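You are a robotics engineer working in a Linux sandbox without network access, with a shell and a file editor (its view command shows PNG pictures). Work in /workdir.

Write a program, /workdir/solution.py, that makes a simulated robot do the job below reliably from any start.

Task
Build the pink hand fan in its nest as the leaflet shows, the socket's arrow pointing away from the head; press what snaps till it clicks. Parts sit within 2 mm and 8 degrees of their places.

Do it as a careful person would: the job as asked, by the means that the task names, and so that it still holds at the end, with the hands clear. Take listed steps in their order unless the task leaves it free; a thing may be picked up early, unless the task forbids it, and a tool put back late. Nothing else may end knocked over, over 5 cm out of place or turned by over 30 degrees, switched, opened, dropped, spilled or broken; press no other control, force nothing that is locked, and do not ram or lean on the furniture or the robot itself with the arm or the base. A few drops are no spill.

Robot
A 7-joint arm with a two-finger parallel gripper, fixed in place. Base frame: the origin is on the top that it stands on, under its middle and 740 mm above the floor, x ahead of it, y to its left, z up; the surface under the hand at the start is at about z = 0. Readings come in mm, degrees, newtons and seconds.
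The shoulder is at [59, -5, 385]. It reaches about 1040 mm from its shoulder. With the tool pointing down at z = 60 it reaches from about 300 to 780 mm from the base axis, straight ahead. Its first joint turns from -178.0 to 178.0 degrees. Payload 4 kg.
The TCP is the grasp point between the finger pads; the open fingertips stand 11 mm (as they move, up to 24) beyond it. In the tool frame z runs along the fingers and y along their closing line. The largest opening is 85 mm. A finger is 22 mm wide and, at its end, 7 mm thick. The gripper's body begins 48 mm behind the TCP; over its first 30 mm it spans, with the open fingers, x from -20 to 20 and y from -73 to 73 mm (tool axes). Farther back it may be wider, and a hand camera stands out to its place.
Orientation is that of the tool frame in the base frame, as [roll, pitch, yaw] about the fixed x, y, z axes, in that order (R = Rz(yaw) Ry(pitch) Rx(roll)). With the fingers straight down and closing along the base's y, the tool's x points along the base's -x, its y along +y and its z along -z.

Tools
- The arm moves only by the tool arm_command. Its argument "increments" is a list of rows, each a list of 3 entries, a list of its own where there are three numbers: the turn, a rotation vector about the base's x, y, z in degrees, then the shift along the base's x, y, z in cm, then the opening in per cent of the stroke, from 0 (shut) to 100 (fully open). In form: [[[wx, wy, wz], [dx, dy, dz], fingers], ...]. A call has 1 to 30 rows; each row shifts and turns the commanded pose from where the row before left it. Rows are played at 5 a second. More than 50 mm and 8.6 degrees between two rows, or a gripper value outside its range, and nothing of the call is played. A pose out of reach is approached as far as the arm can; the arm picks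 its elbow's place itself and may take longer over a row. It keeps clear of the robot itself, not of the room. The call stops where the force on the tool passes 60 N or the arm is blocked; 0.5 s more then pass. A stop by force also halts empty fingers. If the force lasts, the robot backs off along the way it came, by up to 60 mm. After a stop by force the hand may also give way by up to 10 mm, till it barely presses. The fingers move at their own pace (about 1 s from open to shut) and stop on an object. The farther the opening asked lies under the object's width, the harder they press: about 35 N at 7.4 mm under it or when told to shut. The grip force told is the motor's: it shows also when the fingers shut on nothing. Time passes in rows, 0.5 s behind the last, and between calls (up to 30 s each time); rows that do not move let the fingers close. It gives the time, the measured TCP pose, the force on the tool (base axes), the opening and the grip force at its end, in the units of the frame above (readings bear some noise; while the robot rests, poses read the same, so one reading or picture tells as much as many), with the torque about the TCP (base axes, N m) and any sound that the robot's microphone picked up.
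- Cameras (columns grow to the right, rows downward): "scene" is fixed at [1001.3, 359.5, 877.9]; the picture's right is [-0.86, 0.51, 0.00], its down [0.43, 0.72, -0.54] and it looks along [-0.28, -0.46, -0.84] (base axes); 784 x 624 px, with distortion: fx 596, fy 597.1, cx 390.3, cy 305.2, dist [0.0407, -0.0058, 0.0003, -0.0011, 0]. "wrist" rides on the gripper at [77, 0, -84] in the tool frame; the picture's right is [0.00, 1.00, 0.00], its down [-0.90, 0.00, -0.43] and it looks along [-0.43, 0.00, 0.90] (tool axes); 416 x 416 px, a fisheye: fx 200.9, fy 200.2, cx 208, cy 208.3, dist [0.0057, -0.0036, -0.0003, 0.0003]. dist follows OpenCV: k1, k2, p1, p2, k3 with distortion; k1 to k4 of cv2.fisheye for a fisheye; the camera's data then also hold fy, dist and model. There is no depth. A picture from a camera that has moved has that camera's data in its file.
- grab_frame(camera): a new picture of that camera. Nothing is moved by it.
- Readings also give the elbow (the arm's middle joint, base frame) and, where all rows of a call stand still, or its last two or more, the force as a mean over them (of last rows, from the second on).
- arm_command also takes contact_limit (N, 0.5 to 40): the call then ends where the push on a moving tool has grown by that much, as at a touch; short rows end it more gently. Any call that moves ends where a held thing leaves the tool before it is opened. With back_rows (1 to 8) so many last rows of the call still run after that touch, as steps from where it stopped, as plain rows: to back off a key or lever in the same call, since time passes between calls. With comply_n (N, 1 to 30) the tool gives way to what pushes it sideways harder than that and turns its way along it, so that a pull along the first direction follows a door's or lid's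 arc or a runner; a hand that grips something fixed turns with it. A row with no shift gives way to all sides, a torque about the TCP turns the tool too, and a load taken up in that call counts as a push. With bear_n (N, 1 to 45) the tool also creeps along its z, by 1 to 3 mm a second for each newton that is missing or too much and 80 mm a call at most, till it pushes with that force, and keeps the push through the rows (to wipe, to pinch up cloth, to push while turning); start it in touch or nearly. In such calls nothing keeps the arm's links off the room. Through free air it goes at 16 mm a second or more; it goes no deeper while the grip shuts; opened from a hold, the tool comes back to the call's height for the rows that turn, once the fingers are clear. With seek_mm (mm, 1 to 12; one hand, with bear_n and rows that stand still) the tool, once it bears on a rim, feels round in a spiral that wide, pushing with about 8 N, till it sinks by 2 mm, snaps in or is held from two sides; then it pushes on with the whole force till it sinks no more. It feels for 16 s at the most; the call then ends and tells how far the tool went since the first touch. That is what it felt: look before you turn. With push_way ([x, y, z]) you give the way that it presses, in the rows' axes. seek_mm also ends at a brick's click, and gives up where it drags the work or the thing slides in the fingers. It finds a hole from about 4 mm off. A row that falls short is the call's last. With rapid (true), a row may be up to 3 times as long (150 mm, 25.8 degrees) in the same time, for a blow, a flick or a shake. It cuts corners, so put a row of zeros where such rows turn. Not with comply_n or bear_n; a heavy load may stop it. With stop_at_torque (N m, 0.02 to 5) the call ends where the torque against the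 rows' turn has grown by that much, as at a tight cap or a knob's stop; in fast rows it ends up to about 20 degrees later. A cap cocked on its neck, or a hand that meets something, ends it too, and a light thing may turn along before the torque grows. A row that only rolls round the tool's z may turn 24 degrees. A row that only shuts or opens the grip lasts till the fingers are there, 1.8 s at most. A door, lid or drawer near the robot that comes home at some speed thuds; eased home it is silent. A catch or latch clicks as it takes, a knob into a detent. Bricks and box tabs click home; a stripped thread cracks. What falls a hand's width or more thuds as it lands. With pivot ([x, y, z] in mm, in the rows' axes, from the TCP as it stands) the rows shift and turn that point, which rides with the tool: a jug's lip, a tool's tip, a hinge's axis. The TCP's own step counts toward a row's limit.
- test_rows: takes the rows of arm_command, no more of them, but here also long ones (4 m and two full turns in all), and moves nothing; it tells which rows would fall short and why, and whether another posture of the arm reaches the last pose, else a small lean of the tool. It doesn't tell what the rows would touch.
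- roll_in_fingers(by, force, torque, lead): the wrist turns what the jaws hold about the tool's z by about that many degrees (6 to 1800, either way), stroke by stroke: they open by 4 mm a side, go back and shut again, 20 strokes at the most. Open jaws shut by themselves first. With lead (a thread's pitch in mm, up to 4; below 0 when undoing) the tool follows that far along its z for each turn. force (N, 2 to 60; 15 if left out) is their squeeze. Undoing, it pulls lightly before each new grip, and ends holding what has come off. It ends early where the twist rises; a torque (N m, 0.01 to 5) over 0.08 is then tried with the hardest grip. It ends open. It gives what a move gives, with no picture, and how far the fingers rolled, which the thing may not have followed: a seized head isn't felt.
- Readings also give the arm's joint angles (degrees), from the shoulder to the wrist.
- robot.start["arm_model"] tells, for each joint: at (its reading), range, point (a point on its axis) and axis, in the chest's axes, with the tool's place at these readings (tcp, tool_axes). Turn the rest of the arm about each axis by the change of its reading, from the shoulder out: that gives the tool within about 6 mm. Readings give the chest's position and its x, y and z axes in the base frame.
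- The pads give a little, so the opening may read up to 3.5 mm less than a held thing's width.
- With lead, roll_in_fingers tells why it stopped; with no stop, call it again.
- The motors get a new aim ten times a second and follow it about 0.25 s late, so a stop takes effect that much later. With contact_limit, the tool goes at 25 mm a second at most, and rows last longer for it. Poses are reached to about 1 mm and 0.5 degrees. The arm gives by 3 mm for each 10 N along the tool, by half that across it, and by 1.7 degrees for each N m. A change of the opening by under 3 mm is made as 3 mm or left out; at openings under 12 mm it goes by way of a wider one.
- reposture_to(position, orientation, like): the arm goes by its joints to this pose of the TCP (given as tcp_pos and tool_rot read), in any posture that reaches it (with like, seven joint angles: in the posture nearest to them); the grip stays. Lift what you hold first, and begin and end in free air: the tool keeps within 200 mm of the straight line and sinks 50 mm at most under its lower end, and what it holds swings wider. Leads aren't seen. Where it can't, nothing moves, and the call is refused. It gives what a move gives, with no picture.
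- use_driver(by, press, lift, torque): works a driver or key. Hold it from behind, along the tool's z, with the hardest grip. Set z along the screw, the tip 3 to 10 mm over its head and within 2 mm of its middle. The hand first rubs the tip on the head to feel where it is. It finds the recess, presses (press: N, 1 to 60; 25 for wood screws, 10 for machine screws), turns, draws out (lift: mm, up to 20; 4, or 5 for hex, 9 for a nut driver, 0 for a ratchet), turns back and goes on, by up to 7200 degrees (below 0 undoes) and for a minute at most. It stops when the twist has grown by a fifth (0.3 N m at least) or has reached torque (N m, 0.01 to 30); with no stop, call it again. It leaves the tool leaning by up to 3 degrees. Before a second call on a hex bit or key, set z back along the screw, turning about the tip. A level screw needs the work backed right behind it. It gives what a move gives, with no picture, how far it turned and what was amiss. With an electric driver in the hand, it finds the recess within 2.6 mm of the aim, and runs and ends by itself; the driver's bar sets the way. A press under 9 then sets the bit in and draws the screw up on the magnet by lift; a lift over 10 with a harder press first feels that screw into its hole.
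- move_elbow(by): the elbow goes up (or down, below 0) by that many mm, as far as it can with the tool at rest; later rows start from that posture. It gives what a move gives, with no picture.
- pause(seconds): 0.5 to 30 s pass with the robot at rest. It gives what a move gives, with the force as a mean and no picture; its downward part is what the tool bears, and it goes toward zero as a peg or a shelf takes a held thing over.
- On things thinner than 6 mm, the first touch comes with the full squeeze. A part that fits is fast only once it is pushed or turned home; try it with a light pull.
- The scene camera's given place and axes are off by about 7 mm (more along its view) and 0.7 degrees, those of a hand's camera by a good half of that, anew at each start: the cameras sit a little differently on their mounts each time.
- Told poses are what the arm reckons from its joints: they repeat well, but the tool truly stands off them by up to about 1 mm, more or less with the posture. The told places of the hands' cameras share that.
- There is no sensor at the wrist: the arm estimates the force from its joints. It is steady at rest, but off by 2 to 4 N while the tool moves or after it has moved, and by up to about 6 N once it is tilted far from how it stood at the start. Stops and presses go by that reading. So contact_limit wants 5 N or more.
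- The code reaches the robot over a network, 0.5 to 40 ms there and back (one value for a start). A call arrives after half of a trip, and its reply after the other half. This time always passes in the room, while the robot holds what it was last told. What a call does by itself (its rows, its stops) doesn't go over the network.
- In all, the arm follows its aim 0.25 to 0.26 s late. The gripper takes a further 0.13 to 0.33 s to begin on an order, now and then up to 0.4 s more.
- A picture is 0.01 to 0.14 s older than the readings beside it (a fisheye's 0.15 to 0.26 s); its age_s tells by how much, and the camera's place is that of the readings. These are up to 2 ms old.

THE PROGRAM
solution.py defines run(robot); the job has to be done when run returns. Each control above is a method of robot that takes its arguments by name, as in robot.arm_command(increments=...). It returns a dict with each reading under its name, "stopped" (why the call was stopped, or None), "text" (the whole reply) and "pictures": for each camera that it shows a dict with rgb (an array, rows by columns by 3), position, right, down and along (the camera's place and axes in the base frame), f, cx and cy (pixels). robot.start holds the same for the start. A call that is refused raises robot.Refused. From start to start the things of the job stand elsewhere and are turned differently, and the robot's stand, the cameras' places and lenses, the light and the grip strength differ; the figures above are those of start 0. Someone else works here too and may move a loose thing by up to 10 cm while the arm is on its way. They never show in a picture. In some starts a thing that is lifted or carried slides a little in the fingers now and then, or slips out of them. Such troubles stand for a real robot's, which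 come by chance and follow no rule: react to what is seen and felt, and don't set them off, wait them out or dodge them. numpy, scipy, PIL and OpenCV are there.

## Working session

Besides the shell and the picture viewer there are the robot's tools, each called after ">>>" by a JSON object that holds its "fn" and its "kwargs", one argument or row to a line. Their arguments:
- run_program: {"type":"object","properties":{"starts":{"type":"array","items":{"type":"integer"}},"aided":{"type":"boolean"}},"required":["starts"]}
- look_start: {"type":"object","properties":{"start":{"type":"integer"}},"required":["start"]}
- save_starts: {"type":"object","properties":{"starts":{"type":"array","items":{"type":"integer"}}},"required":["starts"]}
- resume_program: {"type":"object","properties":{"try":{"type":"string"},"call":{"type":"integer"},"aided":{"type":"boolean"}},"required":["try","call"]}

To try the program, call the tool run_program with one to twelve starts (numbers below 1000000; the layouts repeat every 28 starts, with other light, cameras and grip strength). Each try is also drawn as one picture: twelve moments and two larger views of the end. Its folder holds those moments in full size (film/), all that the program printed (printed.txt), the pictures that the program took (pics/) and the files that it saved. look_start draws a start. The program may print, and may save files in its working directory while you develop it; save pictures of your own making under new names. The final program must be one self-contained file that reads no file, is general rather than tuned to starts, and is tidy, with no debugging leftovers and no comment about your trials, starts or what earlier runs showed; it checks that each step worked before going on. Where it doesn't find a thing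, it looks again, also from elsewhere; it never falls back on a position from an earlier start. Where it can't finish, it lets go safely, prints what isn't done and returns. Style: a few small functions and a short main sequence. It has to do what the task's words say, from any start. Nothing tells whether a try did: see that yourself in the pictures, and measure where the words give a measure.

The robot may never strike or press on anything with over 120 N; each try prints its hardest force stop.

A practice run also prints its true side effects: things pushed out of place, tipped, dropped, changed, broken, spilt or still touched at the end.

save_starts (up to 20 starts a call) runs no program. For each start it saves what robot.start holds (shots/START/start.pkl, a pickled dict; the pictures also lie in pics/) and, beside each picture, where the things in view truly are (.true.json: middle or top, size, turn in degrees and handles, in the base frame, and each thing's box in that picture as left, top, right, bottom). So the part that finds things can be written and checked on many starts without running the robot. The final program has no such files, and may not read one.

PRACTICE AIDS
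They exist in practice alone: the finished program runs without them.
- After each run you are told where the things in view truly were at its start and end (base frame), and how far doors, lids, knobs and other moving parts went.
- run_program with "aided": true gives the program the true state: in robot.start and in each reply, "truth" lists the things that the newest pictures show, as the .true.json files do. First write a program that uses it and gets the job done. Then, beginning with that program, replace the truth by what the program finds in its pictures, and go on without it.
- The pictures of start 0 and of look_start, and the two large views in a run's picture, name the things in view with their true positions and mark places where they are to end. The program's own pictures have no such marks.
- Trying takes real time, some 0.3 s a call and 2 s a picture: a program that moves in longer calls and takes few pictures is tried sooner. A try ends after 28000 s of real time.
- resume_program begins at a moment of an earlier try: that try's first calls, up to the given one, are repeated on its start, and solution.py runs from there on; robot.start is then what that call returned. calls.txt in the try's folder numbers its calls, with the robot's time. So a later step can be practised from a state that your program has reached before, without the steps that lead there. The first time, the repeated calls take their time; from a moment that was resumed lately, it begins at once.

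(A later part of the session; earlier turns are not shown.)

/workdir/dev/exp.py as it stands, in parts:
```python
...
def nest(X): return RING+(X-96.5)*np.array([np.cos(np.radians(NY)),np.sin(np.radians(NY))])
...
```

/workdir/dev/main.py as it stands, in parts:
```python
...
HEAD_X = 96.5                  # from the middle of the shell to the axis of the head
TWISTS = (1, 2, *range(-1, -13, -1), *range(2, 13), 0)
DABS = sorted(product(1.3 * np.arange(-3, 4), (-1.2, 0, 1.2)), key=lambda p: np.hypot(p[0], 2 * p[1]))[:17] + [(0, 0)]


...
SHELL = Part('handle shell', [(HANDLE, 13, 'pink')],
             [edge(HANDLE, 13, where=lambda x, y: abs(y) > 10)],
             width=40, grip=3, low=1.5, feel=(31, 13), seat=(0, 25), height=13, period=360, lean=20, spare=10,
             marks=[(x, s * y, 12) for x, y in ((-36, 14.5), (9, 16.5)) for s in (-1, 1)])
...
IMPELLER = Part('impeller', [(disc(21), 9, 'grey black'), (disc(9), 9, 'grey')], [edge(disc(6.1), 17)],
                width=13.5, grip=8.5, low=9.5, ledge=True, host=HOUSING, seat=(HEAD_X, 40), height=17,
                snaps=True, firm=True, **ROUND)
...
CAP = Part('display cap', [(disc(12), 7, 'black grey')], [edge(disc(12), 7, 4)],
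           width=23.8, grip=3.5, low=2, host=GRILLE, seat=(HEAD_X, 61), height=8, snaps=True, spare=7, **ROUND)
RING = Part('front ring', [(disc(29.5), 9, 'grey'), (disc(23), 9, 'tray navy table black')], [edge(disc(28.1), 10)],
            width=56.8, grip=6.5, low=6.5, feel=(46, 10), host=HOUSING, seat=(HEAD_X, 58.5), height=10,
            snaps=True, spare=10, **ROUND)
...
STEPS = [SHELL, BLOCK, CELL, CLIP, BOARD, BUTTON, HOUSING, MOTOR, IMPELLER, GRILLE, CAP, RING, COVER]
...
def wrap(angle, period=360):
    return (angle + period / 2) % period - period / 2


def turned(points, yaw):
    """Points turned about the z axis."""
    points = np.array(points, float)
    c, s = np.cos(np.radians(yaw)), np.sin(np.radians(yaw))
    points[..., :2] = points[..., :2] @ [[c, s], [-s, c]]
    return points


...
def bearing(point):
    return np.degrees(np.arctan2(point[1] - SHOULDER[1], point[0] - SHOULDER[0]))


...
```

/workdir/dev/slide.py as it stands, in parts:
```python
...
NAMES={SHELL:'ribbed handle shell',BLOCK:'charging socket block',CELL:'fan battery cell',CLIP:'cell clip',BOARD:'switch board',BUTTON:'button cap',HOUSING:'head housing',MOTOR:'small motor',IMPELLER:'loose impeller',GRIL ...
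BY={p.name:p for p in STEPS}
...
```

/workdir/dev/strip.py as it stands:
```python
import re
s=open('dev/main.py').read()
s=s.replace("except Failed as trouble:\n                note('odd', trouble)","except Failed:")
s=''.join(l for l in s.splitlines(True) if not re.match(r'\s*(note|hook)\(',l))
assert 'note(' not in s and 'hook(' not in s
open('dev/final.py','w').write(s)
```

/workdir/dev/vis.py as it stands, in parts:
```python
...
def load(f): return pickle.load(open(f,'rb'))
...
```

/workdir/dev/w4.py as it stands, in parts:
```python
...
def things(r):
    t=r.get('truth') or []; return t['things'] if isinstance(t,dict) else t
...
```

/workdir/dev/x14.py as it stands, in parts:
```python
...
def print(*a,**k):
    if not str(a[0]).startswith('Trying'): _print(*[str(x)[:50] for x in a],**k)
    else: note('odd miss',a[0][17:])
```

```bash
cd /workdir && python3 dev/summ.py 076 24
```

```text
== runs/076_start184 grasps 15 cpu 29 The fan is built.
   277 touch handle cover [-0.68 -1.13 6.90]
   278 odd sought handle cover [1.91 1.17 4.00]
   280 STOP stopped in row 3: it sank and bears again, or is held from two sides; the commanded pose is now the measured one
   280 odd sought handle cover [3.61 0.87 -0.60]
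== runs/076_start191 grasps 17 cpu 32 Trying again, as the motor could not be gripped.
The fan is built.
   108 touch switch board [0.02 -0.48 3.30]
   109 STOP stopped in row 3: it sank and bears again, or is held from two sides; the commanded pose is now the measured one
   109 odd sought switch board [1.22 -2.48 0.20]
   142 touch head housing [0.55 -0.58 7.90]
   147 odd twisted head housing [0.45 0.22 0.30] -1.59
   166 odd grasp motor [0.11 -0.07 0.24] 0.00
   171 odd nest motor 59
   173 fit motor 0.00 [821.6 354.1 0.00 0.00]
   175 fit motor 0.00 [822.0 353.1 0.00 0.00]
   305 touch handle cover [-0.46 -0.66 7.90]
   306 STOP stopped in row 3: it sank and bears again, or is held from two sides; the commanded pose is now the measured one
   306 odd sought handle cover [1.04 -0.07 1.70]
== runs/076_start202 grasps 15 cpu 31 Trying again, as the battery cell was lost on its way.
The fan is buil
   73 STOP stopped in row 4: the held thing left the tool; the commanded pose is now the measured one
   77 odd nest battery cell 53
== runs/076_start203 grasps 15 cpu 32 Trying again, as the front ring was not in its place.
The fan is built
   56 touch socket block [0.20 -0.36 2.80]
   57 STOP stopped in row 3: it sank and bears again, or is held from two sides; the commanded pose is now the measured one
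   57 odd sought socket block [2.10 2.04 2.20]
   232 touch front ring [0.02 -0.47 3.10]
   234 odd dabbed front ring [0.00 0.00] [0.12 -0.77 5.90]
   236 odd dabbed front ring [-1.30 0.00] [-1.28 -0.27 6.00]
   238 odd dabbed front ring [1.30 0.00] [1.52 -1.17 5.90]
   240 odd dabbed front ring [0.00 -1.20] [-0.28 -2.17 6.00]
   242 odd dabbed front ring [0.00 1.20] [0.22 0.23 3.20]
   244 odd dabbed front ring [-2.60 0.00] [-2.18 -0.67 6.10]
   246 odd dabbed front ring [2.60 0.00] [2.92 -0.57 6.00]
   248 odd dabbed front ring [-1.30 -1.20] [-1.18 -2.37 6.00]
   250 odd dabbed front ring [-1.30 1.20] [-1.48 0.23 5.20]
   252 odd dabbed front ring [1.30 -1.20] [2.82 -2.47 8.70]
   257 pressed front ring -6.39
   258 odd take out front ring -6.39
   262 odd nest front ring 59 [94.63 -20.73]
   262 odd lies [96.03 -18.05 29.50 -88.39] [24.60 57.03] 51.00
   283 touch front ring [1.04 -1.37 3.10]
   285 odd dabbed front ring [0.00 0.00] [0.24 -0.47 3.20]
   287 odd dabbed front ring [-1.30 0.00] [-1.66 -0.27 2.10]
   289 odd dabbed front ring [1.30 0.00] [1.54 -0.27 0.80]
   310 touch handle cover [-0.53 -1.53 6.50]
   311 STOP stopped in row 3: it sank and bears again, or is held from two sides; the commanded pose is now the measured one
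== runs/076_start204 grasps 15 cpu 30 The fan is built.
   277 touch handle cover [-0.13 -0.55 7.70]
   278 STOP stopped in row 3: it sank and bears again, or is held from two sides; the commanded pose is now the measured one
   278 odd sought handle cover [0.47 0.15 1.50]
== runs/076_start205 grasps 17 cpu 30 Trying again, as the cell clip could not be gripped.
The fan is built.
   90 odd grasp cell clip [0.16 0.05 0.05] 0.00
   95 odd nest cell clip 8
   97 fit cell clip 0.00 [648.4 202.6 0.00 0.00]
   99 fit cell clip 0.00 [617.4 193.3 0.00 20.00]
   297 touch handle cover [0.19 -1.22 8.20]
   298 STOP stopped in row 3: it sank and bears again, or is held from two sides; the commanded pose is now the measured one
   298 odd sought handle cover [0.68 0.26 -0.10]
== runs/076_start206 grasps 14 cpu 31 The fan is built.
   141 touch head housing [0.14 -0.27 8.00]
   146 odd twisted head housing [-0.26 0.23 0.10] -2.09
   270 touch handle cover [0.73 -0.37 5.30]
   271 odd sought handle cover [1.43 -0.47 4.70]
   273 odd sought handle cover [1.13 -1.37 4.60]
   275 STOP stopped in row 3: it sank and bears again, or is held from two sides; the commanded pose is now the measured one
   275 odd sought handle cover [-0.47 -1.56 3.60]
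== runs/076_start207 grasps 15 cpu 31 The fan is built.
   277 touch handle cover [-0.09 -1.24 8.20]
   278 odd sought handle cover [0.51 -1.54 1.40]
== runs/076_start208 grasps 15 cpu 31 The fan is built.

== runs/076_start209 grasps 15 cpu 30 The fan is built.
   132 fit button cap 0.00 [792.8 353.1 0.00 0.00]
   160 touch head housing [-0.32 -1.64 7.70]
   174 odd twisted head housing [0.08 0.26 5.10] -11.04
   175 STOP stopped in row 3: it sank and bears again, or is held from two sides; the commanded pose is now the measured one
   175 odd sought head housing [0.78 -1.44 -0.90]
   299 touch handle cover [0.05 -0.06 6.20]
   300 odd sought handle cover [0.36 -0.16 1.20]
== runs/076_start210 grasps 16 cpu 29 The fan is built.
   273 pressed front ring 1.41
== runs/076_start211 grasps 18 cpu 33 Trying again, as the button cap could not be gripped.
The fan is built
   135 odd grasp button cap [0.25 -0.10 -0.32] 0.00
   140 odd nest button cap 11
   142 fit button cap 0.00 [667.4 -374.5 0.00 0.00]
   144 fit button cap 0.00 [633.5 -379.4 0.00 0.00]
   185 odd sought head housing [-0.02 -0.29 0.70]
   309 touch handle cover [-0.39 -1.01 7.00]
   310 odd sought handle cover [0.81 0.19 1.20]
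```

View /workdir/runs/076_start203/film.png

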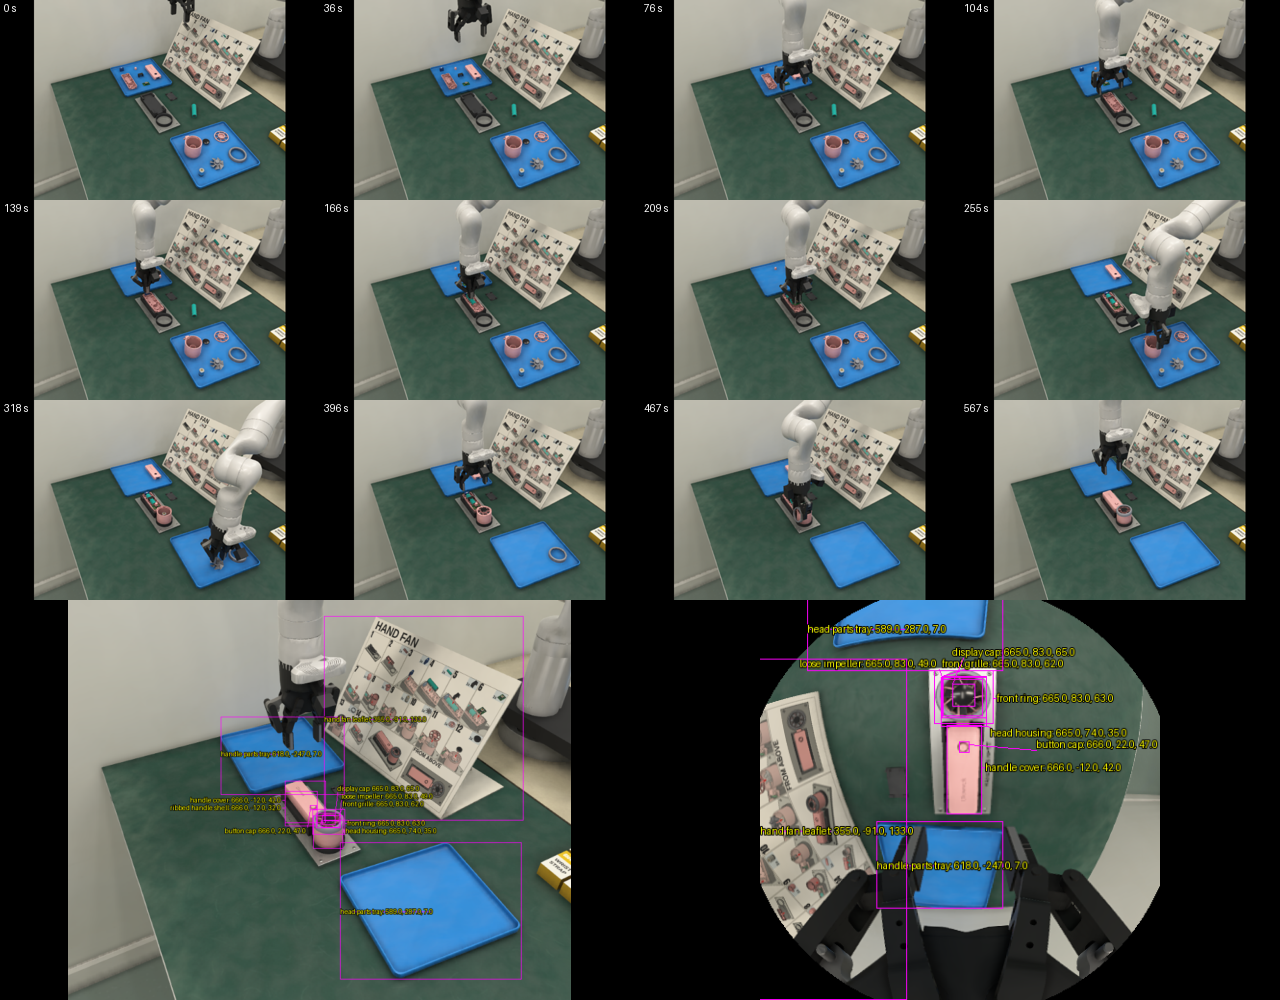

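```bash
cd /workdir && grep -n "" runs/076_start203/log.txt | sed -n '/front grille/,$p' | cut -c1-170 | tail -60; ls runs/076_start203/pics | tail -30; cat dev/t16.py
```

```text
70: 173 fit impeller 0.82 [608.6 333.7 4.00 84.09]
71: 176 grasp impeller [0.11 -0.21 -0.11] 13.70 [-0.60 -0.60 1.50]
72: 178 carried impeller None 13.70
73: 179 touch impeller [-0.17 -0.27 1.40]
74: 180 HEARD : snap
75: 180 push impeller [-0.17 -0.37 0.10] True
76: 188 fit front grille 0.84 [520.4 247.8 4.00 84.09]
77: 191 grasp front grille [-0.15 -0.42 -0.15] 23.60 [0.40 0.50 1.40]
78: 193 carried front grille None 23.60
79: 194 touch front grille [0.27 -0.27 0.00]
80: 199 pressed front grille 0.03
81: 202 check front grille [0.20 -0.72 0.00 0.00] 0.99
82: 208 fit display cap 0.85 [585.3 243.8 4.00 84.09]
83: 211 grasp display cap [0.08 0.01 -0.36] 23.20 [1.90 0.60 1.10]
84: 213 carried display cap None 23.20
85: 214 touch display cap [-0.48 -0.65 1.40]
86: 219 HEARD : snap
87: 219 pressed display cap -0.02
88: 226 fit front ring 0.85 [526.0 337.7 4.00 84.09]
89: 229 grasp front ring [-0.11 -0.07 -0.06] 56.20 [0.50 -0.40 1.10]
90: 231 carried front ring None 56.20
91: 232 touch front ring [0.02 -0.47 3.10]
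92: 234 odd dabbed front ring [0.00 0.00] [0.12 -0.77 5.90]
93: 236 odd dabbed front ring [-1.30 0.00] [-1.28 -0.27 6.00]
94: 238 odd dabbed front ring [1.30 0.00] [1.52 -1.17 5.90]
95: 240 odd dabbed front ring [0.00 -1.20] [-0.28 -2.17 6.00]
96: 242 odd dabbed front ring [0.00 1.20] [0.22 0.23 3.20]
97: 244 odd dabbed front ring [-2.60 0.00] [-2.18 -0.67 6.10]
98: 246 odd dabbed front ring [2.60 0.00] [2.92 -0.57 6.00]
99: 248 odd dabbed front ring [-1.30 -1.20] [-1.18 -2.37 6.00]
100: 250 odd dabbed front ring [-1.30 1.20] [-1.48 0.23 5.20]
101: 252 odd dabbed front ring [1.30 -1.20] [2.82 -2.47 8.70]
102: 257 pressed front ring -6.39
103: 258 odd take out front ring -6.39
104: 262 odd nest front ring 59 [94.63 -20.73]
105: 262 odd lies [96.03 -18.05 29.50 -88.39] [24.60 57.03] 51.00
106: 264 free place [65.97 118.0 0.00] 70.00 56.48
107: 267 grasp front ring [0.16 -0.26 0.20] 58.90 [-0.50 0.30 -0.60]
108: 270 carried front ring None 58.90
109: 275 fit front ring 0.77 [546.8 30.32 0.00 270.0]
110: 277 fit front ring 0.79 [547.0 30.49 0.00 270.0]
111: 280 grasp front ring [0.35 -0.09 -0.06] 58.10 [-0.30 -0.30 -0.80]
112: 282 carried front ring None 58.10
113: 283 touch front ring [1.04 -1.37 3.10]
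114: 285 odd dabbed front ring [0.00 0.00] [0.24 -0.47 3.20]
115: 287 odd dabbed front ring [-1.30 0.00] [-1.66 -0.27 2.10]
116: 289 odd dabbed front ring [1.30 0.00] [1.54 -0.27 0.80]
117: 294 HEARD : snap
118: 294 pressed front ring 0.21
119: 297 check handle shell [0.07 0.09 0.00 0.36] 0.98
120: 303 fit handle cover 0.79 [550.0 -243.7 4.00 86.77]
121: 306 grasp handle cover [-0.20 -0.46 0.44] 39.90 [-1.20 0.70 -0.30]
122: 307 ends handle cover 1.00 0.00
123: 309 carried handle cover None 39.90
124: 310 touch handle cover [-0.53 -1.53 6.50]
125: 311 STOP stopped in row 3: it sank and bears again, or is held from two sides; the commanded pose is now the measured one
126: 311 odd sought handle cover [1.67 -1.03 1.40]
127: 312 HEARD : snap
128: 312 push handle cover [1.37 -0.63 0.10] True
129:cpu 32
237_wrist.json
237_wrist.png
239_wrist.json
239_wrist.png
255_wrist.json
255_wrist.png
257_wrist.json
257_wrist.png
259_wrist.json
259_wrist.png
295_wrist.json
295_wrist.png
297_wrist.json
297_wrist.png
299_wrist.json
299_wrist.png
311_wrist.json
311_wrist.png
313_wrist.json
313_wrist.png
335_wrist.json
335_wrist.png
337_wrist.json
337_wrist.png
339_wrist.json
339_wrist.png
341_wrist.json
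341_wrist.png
345_wrist.json
345_wrist.png
exec(open('dev/ds.py').read())
for run in sorted(sum((glob.glob(f'runs/{p}*') for p in sys.argv[2:]),[])):
    if not os.path.exists(run+'/log.pkl'): continue
    L=load(run+'/log.pkl'); R={l[1]:l[3] for l in L if l[0]!='note'}
    try: nest=[l[2][1] for l in L if l[0]=='note' and l[2][0]=='calibrated'][0]
    except IndexError: continue
    out=[]; part=BY[sys.argv[1]]
    for l in L:
        if l[0]=='note' and l[2][0] in('touch','odd sought','push','pressed') and l[2][1]==part.name:
            s=f"{l[2][0][-6:]} {np.round(l[2][2],1)}"
            if l[2][0]=='touch':
                T=things(R[l[1]-1]); c,sh=T.get(NAMES[part]),T.get(NAMES[SHELL])
                if c and sh: s+=f" true {np.round(turned(np.array(c['centre'])-sh['centre'],-nest[3]))[:2]} {wrap(c['yaw']-sh['yaw'])} t{c['tilt']}"
                s+=f" L{R[l[1]]['tool_rot'][1]:.0f}"
            out.append(s)
    if out: print(run[5:8],run[14:],round(nest[3]),' | '.join(out[:3]))
```

```bash
cd /workdir && for r in 071 072 074 076; do for d in runs/${r}_*; do echo -n "$d: "; grep -E "(check front grille|touch front ring|dabbed front ring|pressed front ring|grasp front ring)" $d/log.txt | sed -E 's/^ *[0-9]+ //; s/front ring //; s/odd dabbed/dab/; s/check front grille/chk/' | cut -c1-44 | head -7 | tr '\n' '|'; echo; done; done | cut -c1-260
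```

```text
runs/071_start159: chk [0.12 -0.82 0.00 0.00] 1.00|grasp [-0.05 -0.01 0.14] 56.40 [0.10 -0.50 1|touch [0.09 -0.77 0.30]|pressed 0.31|
runs/071_start166: chk [-0.68 0.56 0.00 0.00] 0.98|grasp [0.59 0.11 0.44] 56.30 [0.00 0.60 0.80|touch [0.04 -0.67 0.90]|pressed 0.41|
runs/071_start167: chk [-0.17 -0.79 0.00 0.00] 0.99|grasp [-0.11 -0.15 0.04] 56.70 [-0.10 0.20 1|touch [0.32 -0.15 0.60]|pressed 0.21|
runs/071_start170: chk [0.25 -0.04 0.00 0.00] 1.00|grasp [-0.43 0.28 -0.06] 56.50 [0.70 -0.50 0|touch [-0.21 -0.16 0.40]|pressed -0.09|
runs/071_start171: chk [0.01 -0.60 0.00 0.00] 1.00|grasp [-0.11 0.08 0.34] 56.40 [0.20 1.30 1.7|touch [-0.16 -0.14 0.60]|pressed 0.21|
runs/071_start172: chk [-0.19 0.15 0.00 0.00] 0.99|grasp [0.05 -0.52 0.14] 56.40 [-2.10 1.80 1.|touch [-0.47 0.57 0.60]|pressed 0.41|
runs/071_start173: chk [0.18 -1.00 0.00 0.00] 0.99|grasp [0.14 -0.71 -0.26] 56.30 [2.10 2.00 -0|touch [-0.12 -0.09 0.60]|pressed -0.09|
runs/071_start174: chk [-0.08 -0.46 0.00 0.00] 0.98|grasp [-0.28 -0.08 -0.16] 56.40 [1.50 -0.80 |touch [-0.14 -0.42 0.70]|pressed 0.01|
runs/071_start175: chk [0.60 -0.51 0.00 0.00] 0.99|grasp [0.08 -0.39 -0.06] 56.40 [1.00 -1.30 2|touch [-0.78 -0.01 0.50]|pressed 0.31|
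runs/071_start176: chk [0.06 -0.50 0.00 0.00] 0.99|grasp [-0.18 -0.60 -0.06] 56.40 [-0.30 -1.70|touch [0.47 -0.19 0.70]|pressed 0.31|
runs/071_start177: chk [-0.60 -0.78 0.00 0.00] 1.00|grasp [0.09 -0.17 0.24] 56.40 [-1.00 -0.70 1|touch [-0.25 -0.36 2.50]|dab [0.00 0.00] [0.17 0.07 0.90]|pressed 0.31|
runs/071_start178: chk [0.60 -0.19 0.00 0.00] 0.99|grasp [0.40 0.32 -0.06] 56.30 [0.60 -1.40 1.|touch [0.12 -0.39 0.80]|pressed -0.09|
runs/072_start179: chk [0.62 -0.79 0.00 0.00] 0.99|grasp [0.33 0.20 -0.16] 56.40 [0.90 0.00 0.9|touch [0.01 -0.31 2.30]|dab [0.00 0.00] [-0.19 -0.01 2.90]|dab [-1.30 0.00] [-1.49 -0.11 3.50]|dab [1.30 0.00] [1.11 -1.41 3.60]|dab [0.00 -1.20] [0.61 -1.51 3.60]|
runs/072_start180: chk [0.63 -0.60 0.00 0.00] 1.00|grasp [-0.56 -0.23 -0.06] 56.40 [1.00 -0.70 |touch [0.20 -0.45 0.80]|pressed 0.11|
runs/072_start181: chk [0.22 -1.03 0.00 0.00] 1.00|grasp [-0.46 0.08 -0.06] 56.40 [0.10 -0.80 0|touch [0.23 0.18 0.40]|pressed 0.21|
runs/072_start182: chk [-0.43 -0.88 0.00 0.00] 0.99|grasp [0.32 -0.09 -0.06] 56.30 [-0.40 -1.50 |touch [0.01 -0.45 2.70]|dab [0.00 0.00] [0.01 -0.55 2.70]|dab [-1.30 0.00] [-1.39 -0.55 2.80]|dab [1.30 0.00] [0.91 -0.55 3.50]|dab [0.00 -1.20] [-0.19 -2.05 3.40]
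runs/072_start183: chk [-0.03 0.28 0.00 0.00] 0.99|grasp [0.37 -0.12 -0.16] 56.30 [-1.90 -2.30 |touch [-0.16 -0.55 0.90]|pressed 0.21|
runs/072_start184: 
runs/072_start185: chk [0.22 -0.26 0.00 0.00] 0.97|grasp [-0.30 -0.31 -0.26] 57.60 [1.10 0.90 -|touch [0.29 -0.07 0.70]|pressed 0.11|
runs/072_start186: chk [-0.31 -0.15 0.00 0.00] 0.99|grasp [-0.20 -0.31 0.14] 56.40 [1.20 0.30 0.|touch [-0.48 -0.34 0.70]|pressed 0.21|
runs/072_start187: chk [-0.39 0.25 0.00 0.00] 0.99|grasp [-0.02 0.28 0.04] 56.20 [0.20 0.30 0.6|touch [-0.33 -0.07 0.50]|pressed 0.31|
runs/072_start188: chk [0.13 0.02 0.00 0.00] 1.00|grasp [0.00 -0.14 -0.46] 56.50 [-0.80 0.20 2|touch [-0.16 -0.64 1.40]|pressed -0.19|
runs/072_start189: chk [-0.33 0.39 0.00 0.00] 1.00|grasp [0.19 -0.22 -0.26] 57.60 [-0.20 -3.30 |touch [0.32 -0.34 1.00]|pressed -0.19|
runs/072_start190: chk [0.06 -1.34 0.00 0.00] 0.98|grasp [-0.26 -0.10 -0.36] 56.40 [0.20 -0.40 |touch [0.15 -0.33 0.90]|pressed -0.19|
runs/074_start184: chk [0.30 -0.75 0.00 0.00] 0.99|grasp [-0.17 -0.16 0.24] 56.30 [0.20 -1.00 -|touch [0.21 0.12 0.80]|pressed 0.01|
runs/074_start191: 
runs/074_start192: chk [0.53 0.32 0.00 0.00] 1.00|grasp [0.19 -0.30 -0.06] 56.40 [-0.20 0.00 1|touch [0.33 -1.10 3.40]|dab [0.00 0.00] [0.33 -0.10 2.60]|dab [-1.30 0.00] [-0.67 -0.40 1.60]|dab [1.30 0.00] [0.43 -0.31 3.80]|dab [0.00 -1.20] [-0.17 -1.30 3.50]|
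runs/074_start193: chk [0.11 -0.08 0.00 0.00] 0.99|grasp [-0.15 0.11 -0.16] 56.40 [-0.70 1.90 -|touch [-0.39 -1.00 0.70]|pressed -0.09|
runs/074_start194: chk [-0.67 0.37 0.00 0.00] 0.99|grasp [-0.19 -0.07 0.64] 56.50 [-1.10 -0.10 |touch [0.12 -0.02 0.50]|pressed 0.21|
runs/074_start195: chk [-0.22 -1.11 0.00 0.00] 0.99|grasp [-0.22 0.04 -0.26] 56.40 [-1.10 -1.10 |touch [-0.11 0.15 0.70]|pressed 0.21|
runs/074_start196: chk [0.20 0.09 0.00 0.00] 0.99|grasp [0.34 0.55 -0.26] 56.60 [-2.80 2.20 0.|touch [-0.24 -0.59 1.00]|pressed -0.29|
runs/074_start197: chk [0.54 -0.20 0.00 0.00] 1.00|
runs/074_start198: chk [-0.10 0.02 0.00 0.00] 1.00|grasp [0.14 -0.21 -0.36] 56.80 [1.40 -1.10 -|touch [0.35 -0.47 0.70]|pressed 0.41|
runs/074_start199: chk [-0.76 0.74 0.00 0.00] 0.99|grasp [-0.02 0.12 -0.26] 56.40 [-0.10 -0.30 |touch [-0.32 -0.05 0.70]|pressed 0.01|
runs/074_start200: chk [-0.59 1.01 0.00 0.00] 1.00|grasp [-0.29 -0.20 -0.26] 56.40 [0.80 1.40 -|touch [-0.21 0.30 0.90]|pressed 0.61|
runs/074_start201: chk [-0.84 -0.86 0.00 0.00] 1.00|grasp [-0.05 -0.15 0.24] 56.80 [-1.10 0.00 0|touch [0.48 0.24 0.70]|pressed 0.31|
runs/076_start184: chk [-0.46 -1.20 0.00 0.00] 1.00|grasp [-0.24 -0.19 -0.36] 56.30 [1.00 -1.10 |touch [-0.35 -0.08 0.80]|pressed 0.11|
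runs/076_start191: chk [-0.46 0.28 0.00 0.00] 0.99|grasp [0.00 0.40 0.14] 56.40 [1.50 -0.80 2.6|touch [-0.30 -0.24 0.90]|pressed 0.01|
runs/076_start202: chk [1.20 -0.35 0.00 0.00] 1.00|grasp [0.24 -0.12 -0.06] 56.30 [1.20 1.10 0.|touch [0.28 0.10 1.00]|pressed 0.41|
runs/076_start203: chk [0.20 -0.72 0.00 0.00] 0.99|grasp [-0.11 -0.07 -0.06] 56.20 [0.50 -0.40 |touch [0.02 -0.47 3.10]|dab [0.00 0.00] [0.12 -0.77 5.90]|dab [-1.30 0.00] [-1.28 -0.27 6.00]|dab [1.30 0.00] [1.52 -1.17 5.90]|dab [0.00 -1.20] [-0.28 -2.17 6.00]|
runs/076_start204: chk [0.09 -1.17 0.00 0.00] 0.99|grasp [-0.48 0.12 0.04] 56.40 [-1.10 -1.70 2|touch [0.21 0.03 0.80]|pressed 0.31|
runs/076_start205: chk [0.28 -0.79 0.00 0.00] 1.00|grasp [-0.01 -0.21 -0.26] 56.20 [-1.20 -0.90|touch [-0.09 0.49 0.70]|pressed 0.21|
runs/076_start206: chk [0.99 0.50 0.00 0.00] 1.00|grasp [-0.22 -0.07 -0.36] 56.20 [-1.00 0.90 |touch [0.10 0.07 0.70]|pressed 0.01|
runs/076_start207: chk [-0.83 0.81 0.00 0.00] 1.00|grasp [-0.31 0.07 -0.56] 56.40 [1.30 1.10 2.|touch [0.11 -0.44 0.80]|pressed -0.29|
runs/076_start208: chk [0.24 0.11 0.00 0.00] 0.99|grasp [0.09 -0.30 -0.36] 56.30 [2.00 0.90 2.|touch [0.38 -0.48 1.00]|pressed 0.01|
runs/076_start209: chk [-0.48 -0.41 0.00 0.00] 0.98|grasp [0.17 -0.00 -0.06] 56.40 [-1.00 0.10 0|touch [0.39 -0.45 0.40]|pressed -0.39|
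runs/076_start210: chk [0.29 -0.62 0.00 0.00] 0.98|grasp [0.03 -0.32 -0.06] 56.30 [-1.80 -0.90 |touch [-0.15 -0.18 0.80]|pressed 1.41|
runs/076_start211: chk [-0.13 -1.20 0.00 0.00] 0.99|grasp [0.25 -0.46 -0.16] 56.40 [0.30 -0.30 1|touch [-0.28 0.19 0.80]|pressed 0.11|
```

```bash
cd /workdir && for d in runs/072_start179 runs/072_start182 runs/074_start192; do echo $d; grep -E "front ring|HEARD" $d/log.txt | sed -n '/front ring/,$p' | cut -c1-110; done; cat dev/ds.py
```

```text
runs/072_start179
  19 candidate front ring 0.88 [613.0 230.0 4.00 0.00]
 122 HEARD : snap
 154 HEARD : snap
 219 HEARD : snap
 258 HEARD : snap
 265 fit front ring 0.84 [613.3 229.5 4.00 112.5]
 268 grasp front ring [0.33 0.20 -0.16] 56.40 [0.90 0.00 0.90]
 270 carried front ring None 56.40
 271 touch front ring [0.01 -0.31 2.30]
 273 odd dabbed front ring [0.00 0.00] [-0.19 -0.01 2.90]
 275 odd dabbed front ring [-1.30 0.00] [-1.49 -0.11 3.50]
 277 odd dabbed front ring [1.30 0.00] [1.11 -1.41 3.60]
 279 odd dabbed front ring [0.00 -1.20] [0.61 -1.51 3.60]
 281 odd dabbed front ring [0.00 1.20] [0.01 0.69 0.60]
 286 HEARD : snap
 286 pressed front ring 0.11
 304 HEARD : snap
runs/072_start182
  19 candidate front ring 0.89 [652.4 265.1 4.00 0.00]
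 102 HEARD : snap
 147 HEARD : snap
 212 HEARD : snap
 251 HEARD : snap
 258 fit front ring 0.85 [653.8 264.7 4.00 75.61]
 261 grasp front ring [0.32 -0.09 -0.06] 56.30 [-0.40 -1.50 0.90]
 263 carried front ring None 56.30
 264 touch front ring [0.01 -0.45 2.70]
 266 odd dabbed front ring [0.00 0.00] [0.01 -0.55 2.70]
 268 odd dabbed front ring [-1.30 0.00] [-1.39 -0.55 2.80]
 270 odd dabbed front ring [1.30 0.00] [0.91 -0.55 3.50]
 272 odd dabbed front ring [0.00 -1.20] [-0.19 -2.05 3.40]
 274 odd dabbed front ring [0.00 1.20] [-0.29 0.65 0.30]
 279 HEARD : snap
 279 pressed front ring 0.11
 296 HEARD : snap
runs/074_start192
  21 candidate front ring 0.88 [580.6 305.3 4.00 0.00]
 104 HEARD : snap
 138 HEARD : snap
 203 HEARD : snap
 303 HEARD : snap
 310 fit front ring 0.87 [580.7 305.3 4.00 90.09]
 313 grasp front ring [0.19 -0.30 -0.06] 56.40 [-0.20 0.00 1.10]
 315 carried front ring None 56.40
 316 touch front ring [0.33 -1.10 3.40]
 318 odd dabbed front ring [0.00 0.00] [0.33 -0.10 2.60]
 320 odd dabbed front ring [-1.30 0.00] [-0.67 -0.40 1.60]
 322 odd dabbed front ring [1.30 0.00] [0.43 -0.31 3.80]
 324 odd dabbed front ring [0.00 -1.20] [-0.17 -1.30 3.50]
 326 odd dabbed front ring [0.00 1.20] [0.24 0.90 0.40]
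 331 HEARD : snap
 331 pressed front ring 0.41
 348 HEARD : snap
exec(open("dev/slide.py").read().split("\nif __na"+"me__")[0])
def note(*a): pass
def dataset(pattern,tag):
    for run in sorted(glob.glob(f'runs/{pattern}*')):
        if not os.path.exists(run+'/log.pkl'): continue
        P=pics(run); g=view(P[0]).gains
        for o in tagged(P,tag):
            n=[n for n in o['notes'] if n[0]==tag][0]; part=BY[n[1]]; t=things(o).get(NAMES[part])
            tp=None
            if t:
                tp=np.array([*t['centre'],t['yaw']],float)
                if part is HOUSING: tp[:2]+=turned([10,0],tp[3])
            yield run[5:],o,n,part,tp,(lambda o=o,g=g:view(o,g))
def residuals(v,part,p):
    out=[]
    for k,rows in enumerate(part.edges):
        own,px,ac=measure_edge(v,rows,p,2.5)
        if not len(own): out.append([np.nan]*4); continue
        P=placed(own,p); r=((px-v.project(P))*ac).sum(1)
        i=np.argmin(np.linalg.norm(own[:,None,:2]-rows[None,:,:2],axis=-1),1); n=np.c_[turned(rows[i,2:4],p[3]),0*r]
        g=((v.project(P+n)-v.project(P))*ac).sum(1)
        q=np.round(np.arctan2(rows[i,3],rows[i,2])/(np.pi/2))%4
        out.append([np.median((r/g)[q==j]) if (q==j).any() else np.nan for j in range(4)])
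    return out
def overlay(v,part,p,half=22,k=6):
    c=v.project(p[:3]+[0,0,part.height/2]); x0,y0=c-half
    M=np.array([[k,0,-x0*k],[0,k,-y0*k]]); im=cv2.warpAffine(v.rgb.clip(0,255).astype(np.uint8),M,(2*half*k,)*2,flags=cv2.INTER_CUBIC)
    for rows in part.edges:
        for q in v.project(edge_points(v,rows,p)[0]): cv2.circle(im,tuple(np.int32((q-[x0,y0])*k)),1,(255,255,0),-1)
    return im
```

```bash
cd /workdir && for d in runs/07[0-6]_*; do if grep -q "dabbed front grille" $d/log.txt 2>/dev/null; then echo $d $(grep calibrated $d/log.txt | cut -c1-50); grep -E "(touch|dabbed|pressed) front grille" $d/log.txt | cut -c1-110; fi; done; echo; for d in runs/07[0-6]_*; do grep -h calibrated $d/log.txt 2>/dev/null| awk '{print int($6+0.5), int($3*0+substr($3,2)), int($4)}'; done | sort | uniq -c | awk '{print $2}' | sort -n | uniq -c
```

```text
     25 90
      2 135
      2 180
```

```bash
cd /workdir && sed -n 1,60p dev/slide.py | cut -c1-200; python3 dev/t16.py 'front ring' 076 | cut -c1-200
```

```text
exec(open("dev/held.py").read().split("\nif __na"+"me__")[0])
NAMES={SHELL:'ribbed handle shell',BLOCK:'charging socket block',CELL:'fan battery cell',CLIP:'cell clip',BOARD:'switch board',BUTTON:'button cap',HOUSING:'head housing',MOTOR:'small motor',IMPELLER:'
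BY={p.name:p for p in STEPS}
def things(o):
    t=o.get('truth') or []; t=t['things'] if isinstance(t,dict) else t
    return {x['name']:x for x in t}
def inhand(r,part):
    t=things(r).get(NAMES[part])
    if t is None: return None
    R=Rot.from_euler('xyz',r['tool_rot'],degrees=True)
    return np.r_[turned(np.array(t['centre'])-r['tcp_pos'],-r['tool_rot'][2]),t.get('tilt',0),r['finger_gap']]
if __name__=='__main__':
  for run in sorted(os.path.dirname(f) for f in glob.glob(f"runs/{sys.argv[1]}*/log.pkl")):
    L=load(run+'/log.pkl'); R={l[1]:l[3] for l in L if l[0]=='arm_command'}; g=None; out=[]; k=0
    for l in L:
        if l[0]=='note' and l[2][0]=='grasp': g=l[1]
        if l[0]=='note' and l[2][0]=='carried':
            part=BY[l[2][1]]; a,b=inhand(R[g],part),inhand(R[l[1]],part); k+=1
            if a is None or b is None: continue
            d=b-a
            if abs(d[:3]).max()>1.7 or abs(d[3])>2:
                e=things(R[l[1]])[NAMES[part]]
                out.append(f'#{k} @{l[1]} {part.name} {np.round(d,1).tolist()}'+(f" DROP z{e['centre'][2]} tilt{e.get('tilt')}" if d[2]<-9 else ''))
    print(run[5:],k,*out)
076 184 90 touch [-0.4 -0.1  0.8] L-0 | ressed 0.1
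076 191 90 touch [-0.3 -0.2  0.9] L-0 | ressed 0.0
076 202 90 touch [0.3 0.1 1. ] L0 | ressed 0.4
076 203 90 touch [ 0.  -0.5  3.1] L0 | ressed -6.4 | touch [ 1.  -1.4  3.1] L0
076 204 90 touch [0.2 0.  0.8] L-0 | ressed 0.3
076 205 135 touch [-0.1  0.5  0.7] L0 | ressed 0.2
076 206 90 touch [0.1 0.1 0.7] L0 | ressed 0.0
076 207 90 touch [ 0.1 -0.4  0.8] L-0 | ressed -0.3
076 208 90 touch [ 0.4 -0.5  1. ] L0 | ressed 0.0
076 209 90 touch [ 0.4 -0.5  0.4] L-0 | ressed -0.4
076 210 90 touch [-0.2 -0.2  0.8] L-0 | ressed 1.4
076 211 90 touch [-0.3  0.2  0.8] L-0 | ressed 0.1
```

```bash
cd /workdir && cat > dev/t30.py <<'E'
exec(open('dev/ds.py').read())
rows=[]
for run in sorted(glob.glob('runs/0[3-7]*')):
    if not os.path.exists(run+'/log.pkl'): continue
    try: L=load(run+'/log.pkl')
    except Exception: continue
    R={l[1]:l[3] for l in L if l[0]!='note'}
    try: nest=[l[2][1] for l in L if l[0]=='note' and l[2][0]=='calibrated'][0]
    except IndexError: continue
    for l in L:
        if l[0]=='note' and l[2][0]=='touch' and l[2][1]=='front ring':
            T=things(R[l[1]-1]); c,g=T.get(NAMES[RING]),T.get(NAMES[IMPELLER]) or T.get(NAMES[CAP])
            if c and g:
                d=turned(np.array(c['centre'],float)-g['centre'],-nest[3])
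                rows.append([*d[:2],l[2][2][2],wrap(nest[3]-bearing(nest))]); print(run[5:],np.round(rows[-1],1))
            break
rows=np.array(rows); print(len(rows),rows.mean(0),rows.std(0))
E
python3 dev/t30.py | tail -40
```

```text
049_start16 [ 0.   0.   0.8 91.3]
049_start2 [ 0.  -1.   2.4 96.3]
049_start21 [ 3.   0.   1.8 95.8]
050_start70 [ 0.  -1.   3.8 99.6]
050_start71 [ -1.    0.    0.7 100.9]
050_start72 [ 0.   0.   0.8 91.4]
050_start73 [ -1.    1.    0.9 104. ]
050_start74 [ -3.   -1.    3.5 104.9]
050_start75 [ 0.   0.   2.8 91.2]
050_start76 [ 0.  -1.   0.8 91.2]
050_start77 [ 0.  -1.   0.9 95.8]
050_start78 [ -0.   -1.    2.7 101.9]
050_start79 [-0.   1.   0.8 91. ]
051_start117 [  1.   -0.    0.6 100.9]
051_start81 [ -1.    0.    0.5 107. ]
051_start82 [ -0.    1.    0.7 100.4]
051_start83 [  1.   -0.    0.7 101.7]
051_start84 [ -1.    0.    0.6 100.7]
051_start85 [-1.  -0.   0.9 96.5]
051_start86 [-1.  -2.   2.7 96.3]
051_start87 [ 0.  -1.   0.5 99.7]
051_start88 [  -1.    -1.     0.6 -152.6]
057_start146 [-1.  -1.   0.6 91.4]
057_start149 [-2.1  0.7  3.5 92.2]
057_start152 [-2.   1.   1.  95.6]
057_start155 [  0.    1.    0.7 100.7]
057_start157 [  0.    0.    0.7 104. ]
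058_start144 [   0.     0.     0.7 -152.5]
058_start150 [-1.   0.   0.6 91.4]
058_start153 [-0.  -1.   3.7 91.2]
058_start154 [-0.   1.  -3.4 99.5]
058_start157 [ -0.   -1.    0.9 104. ]
059_start147 [-1.   0.   0.6 91.6]
059_start151 [ 0.  -1.   0.7 95.4]
060_start130 [  0.    0.    0.6 105.1]
060_start131 [ 0.   0.   0.7 91. ]
060_start133 [-2.  -1.   0.6 95.9]
060_start135 [-1.  -0.   0.5 91.2]
060_start150 [ 0.   0.   1.1 91.5]
119 [-15.29  -0.3    0.94  84.26] [59.64 12.9   1.16 54.77]
```

```bash
cd /workdir && cat > dev/t31.py <<'E'
exec(open('dev/ds.py').read())
import collections
rows=collections.defaultdict(list)
for run in sorted(glob.glob('runs/0[3-7]*')):
    if not os.path.exists(run+'/log.pkl'): continue
    try: L=load(run+'/log.pkl')
    except Exception: continue
    R={l[1]:l[3] for l in L if l[0]!='note'}
    try: nest=[l[2][1] for l in L if l[0]=='note' and l[2][0]=='calibrated'][0]
    except IndexError: continue
    if not 80<wrap(nest[3]-bearing(nest))<115: continue
    done=set()
    for l in L:
        if l[0]=='note' and l[2][0]=='touch' and l[2][1] not in done and l[2][1] in BY:
            part=BY[l[2][1]]; done.add(part.name)
            T=things(R[l[1]-1]); host=part.host or SHELL
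            c,g=T.get(NAMES[part]),T.get(NAMES[host])
            if c and g and part is not SHELL:
                d=turned(np.array(c['centre'],float)-g['centre'],-nest[3])
                if abs(d[1])<4: rows[part.name].append([*d[:2],l[2][2][2]])
for p in STEPS[1:]:
    r=np.array(rows[p.name])
    if not len(r): continue
    lim={'socket block':1.5,'cell clip':3.5,'button cap':3.2,'impeller':3,'display cap':3.2,'front ring':1.7,'handle cover':4,'head housing':4}.get(p.name,1.5)
    y=np.round(r[:,1]); x=np.round(r[:,0]-np.median(r[:,0]))
    print(f'{p.name:14s} n={len(r)} meanY {r[:,1].mean():+.2f} Y:',*[f'{k:+d}: {int((r[y==k,2]>lim).sum())}/{int((y==k).sum())}' for k in (-2,-1,0,1,2)],' | X:',*[f'{k:+d}: {int((r[x==k,2]>lim).sum())}/{int((x==k).sum())}' for k in (-2,-1,0,1,2)])
E
python3 dev/t31.py
```

```text
socket block   n=125 meanY +0.18 Y: -2: 0/3 -1: 0/23 +0: 1/50 +1: 2/46 +2: 0/3  | X: -2: 0/0 -1: 0/4 +0: 3/69 +1: 0/50 +2: 0/2
battery cell   n=145 meanY +0.10 Y: -2: 0/1 -1: 1/31 +0: 0/69 +1: 0/41 +2: 0/3  | X: -2: 1/1 -1: 0/18 +0: 0/82 +1: 0/39 +2: 0/5
cell clip      n=118 meanY +0.06 Y: -2: 1/3 -1: 1/24 +0: 1/56 +1: 0/33 +2: 0/2  | X: -2: 0/1 -1: 1/26 +0: 1/68 +1: 0/21 +2: 0/1
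switch board   n=115 meanY +0.12 Y: -2: 1/1 -1: 1/21 +0: 4/58 +1: 0/34 +2: 0/1  | X: -2: 0/1 -1: 1/20 +0: 1/73 +1: 3/18 +2: 0/2
button cap     n=113 meanY +0.27 Y: -2: 0/3 -1: 0/16 +0: 1/51 +1: 0/34 +2: 0/9  | X: -2: 0/3 -1: 1/27 +0: 0/65 +1: 0/17 +2: 0/1
head housing   n=128 meanY +0.41 Y: -2: 1/2 -1: 4/7 +0: 16/67 +1: 10/42 +2: 7/10  | X: -2: 1/1 -1: 14/40 +0: 19/72 +1: 4/15 +2: 0/0
motor          n=119 meanY +0.03 Y: -2: 0/0 -1: 2/32 +0: 2/55 +1: 0/28 +2: 0/4  | X: -2: 0/0 -1: 0/7 +0: 2/60 +1: 0/47 +2: 1/4
impeller       n=113 meanY +0.20 Y: -2: 0/1 -1: 1/18 +0: 1/55 +1: 1/36 +2: 0/3  | X: -2: 0/3 -1: 0/31 +0: 0/53 +1: 1/24 +2: 2/2
front grille   n=116 meanY -0.18 Y: -2: 1/6 -1: 3/30 +0: 5/60 +1: 0/19 +2: 1/1  | X: -2: 2/2 -1: 3/16 +0: 1/58 +1: 2/34 +2: 0/4
display cap    n=107 meanY +0.13 Y: -2: 0/2 -1: 0/20 +0: 0/48 +1: 0/31 +2: 0/5  | X: -2: 0/2 -1: 0/35 +0: 0/58 +1: 0/10 +2: 0/1
front ring     n=112 meanY +0.12 Y: -2: 1/2 -1: 10/26 +0: 4/45 +1: 3/35 +2: 2/4  | X: -2: 2/2 -1: 4/18 +0: 4/46 +1: 7/36 +2: 2/9
handle cover   n=101 meanY -0.07 Y: -2: 0/0 -1: 16/29 +0: 16/52 +1: 11/19 +2: 0/1  | X: -2: 1/3 -1: 21/46 +0: 17/44 +1: 3/7 +2: 1/1
```

```bash
cd /workdir && cp dev/main.py dev/main_v11.py && python3 - <<'E'
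s=open('dev/main.py').read()
old="DABS = sorted(product(1.3 * np.arange(-3, 4), (-1.2, 0, 1.2)), key=lambda p: np.hypot(p[0], 2 * p[1]))[:17] + [(0, 0)]\n"
new="DABS = [(0, 0), (0, 1.2), *product((-1.3, 1.3), (0,)), (0, -1.2)]\n"
assert old in s
import numpy as np
from itertools import product
print([tuple(np.round(p,1).tolist()) for p in sorted(product(1.3 * np.arange(-3, 4), (-1.2, 0, 1.2)), key=lambda p: np.hypot(p[0], 1.5 * p[1] - 0.7))])
E
```

```text
[(0.0, 0.0), (0.0, 1.2), (-1.3, 0.0), (1.3, 0.0), (-1.3, 1.2), (1.3, 1.2), (0.0, -1.2), (-2.6, 0.0), (2.6, 0.0), (-1.3, -1.2), (1.3, -1.2), (-2.6, 1.2), (2.6, 1.2), (-2.6, -1.2), (2.6, -1.2), (-3.9, 0.0), (3.9, 0.0), (-3.9, 1.2), (3.9, 1.2), (-3.9, -1.2), (3.9, -1.2)]
```

```bash
cd /workdir && python3 - <<'E'
s=open('dev/main.py').read()
old="""TWISTS = (1, 2, *range(-1, -13, -1), *range(2, 13), 0)
DABS = sorted(product(1.3 * np.arange(-3, 4), (-1.2, 0, 1.2)), key=lambda p: np.hypot(p[0], 2 * p[1]))[:17] + [(0, 0)]
"""
new="""# The turns and the shifts by which a part that rests on the rim of its seat is tried again.
TWISTS = (1, 2, *range(-1, -13, -1), *range(2, 13), 0)
DABS = sorted(product(1.3 * np.arange(-3, 4), (-1.2, 0, 1.2)),
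              key=lambda shift: np.hypot(shift[0], 1.5 * shift[1] - 0.7))[:17] + [(0, 0)]
"""
assert old in s
open('dev/main.py','w').write(s.replace(old,new))
E
python3 dev/strip.py && cp dev/final.py solution.py && awk 'length>120' solution.py; grep -n ' $' solution.py; python3 -c "import solution"; python3 -m pyflakes solution.py 2>&1 | head; wc -l solution.py; grep -n -B2 -A6 "except Failed:" solution.py; python3 - <<'E'
import ast,re
s=open('/workdir/solution.py').read(); t=ast.parse(s)
for f in ast.walk(t):
    if isinstance(f,ast.FunctionDef):
        if len(re.findall(r'\b'+f.name+r'\b',s))<2 and f.name not in('run',): print('unused',f.name)
        st={n.id for n in ast.walk(f) if isinstance(n,ast.Name) and isinstance(n.ctx,ast.Store)}|{a.arg for a in f.args.args}
        ld={n.id for n in ast.walk(f) if isinstance(n,ast.Name) and isinstance(n.ctx,ast.Load)}
        if st-ld-{'_','self'}: print(f.name,st-ld-{'_','self'})
for n in t.body:
    if isinstance(n,ast.Assign):
        for x in ast.walk(n.targets[0]):
            if isinstance(x,ast.Name) and len(re.findall(r'\b'+x.id+r'\b',s))<2: print('unused',x.id)
E
```

```text
python3.13: No module named pyflakes
1218 solution.py
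930-                view = self.arm.look_at(guess, guess[3] + turn, LOOK_Z + 10 * (part is HOUSING), lean,
931-                                        setback - 24 * np.sin(np.radians(lean)))
932:            except Failed:
933-                return None
934-            quality, pose = locate(view, part, guess, 35, self.lie)
935-            upright = (quality > need and self.off_fan(pose) and all(apart(pose, place) > 6 for place in self.empty)
936-                       and not (self.upsets and self.mistaken(view, part, pose, quality)))
937-            found = []
938-            if upright and self.upsets < 4:
```

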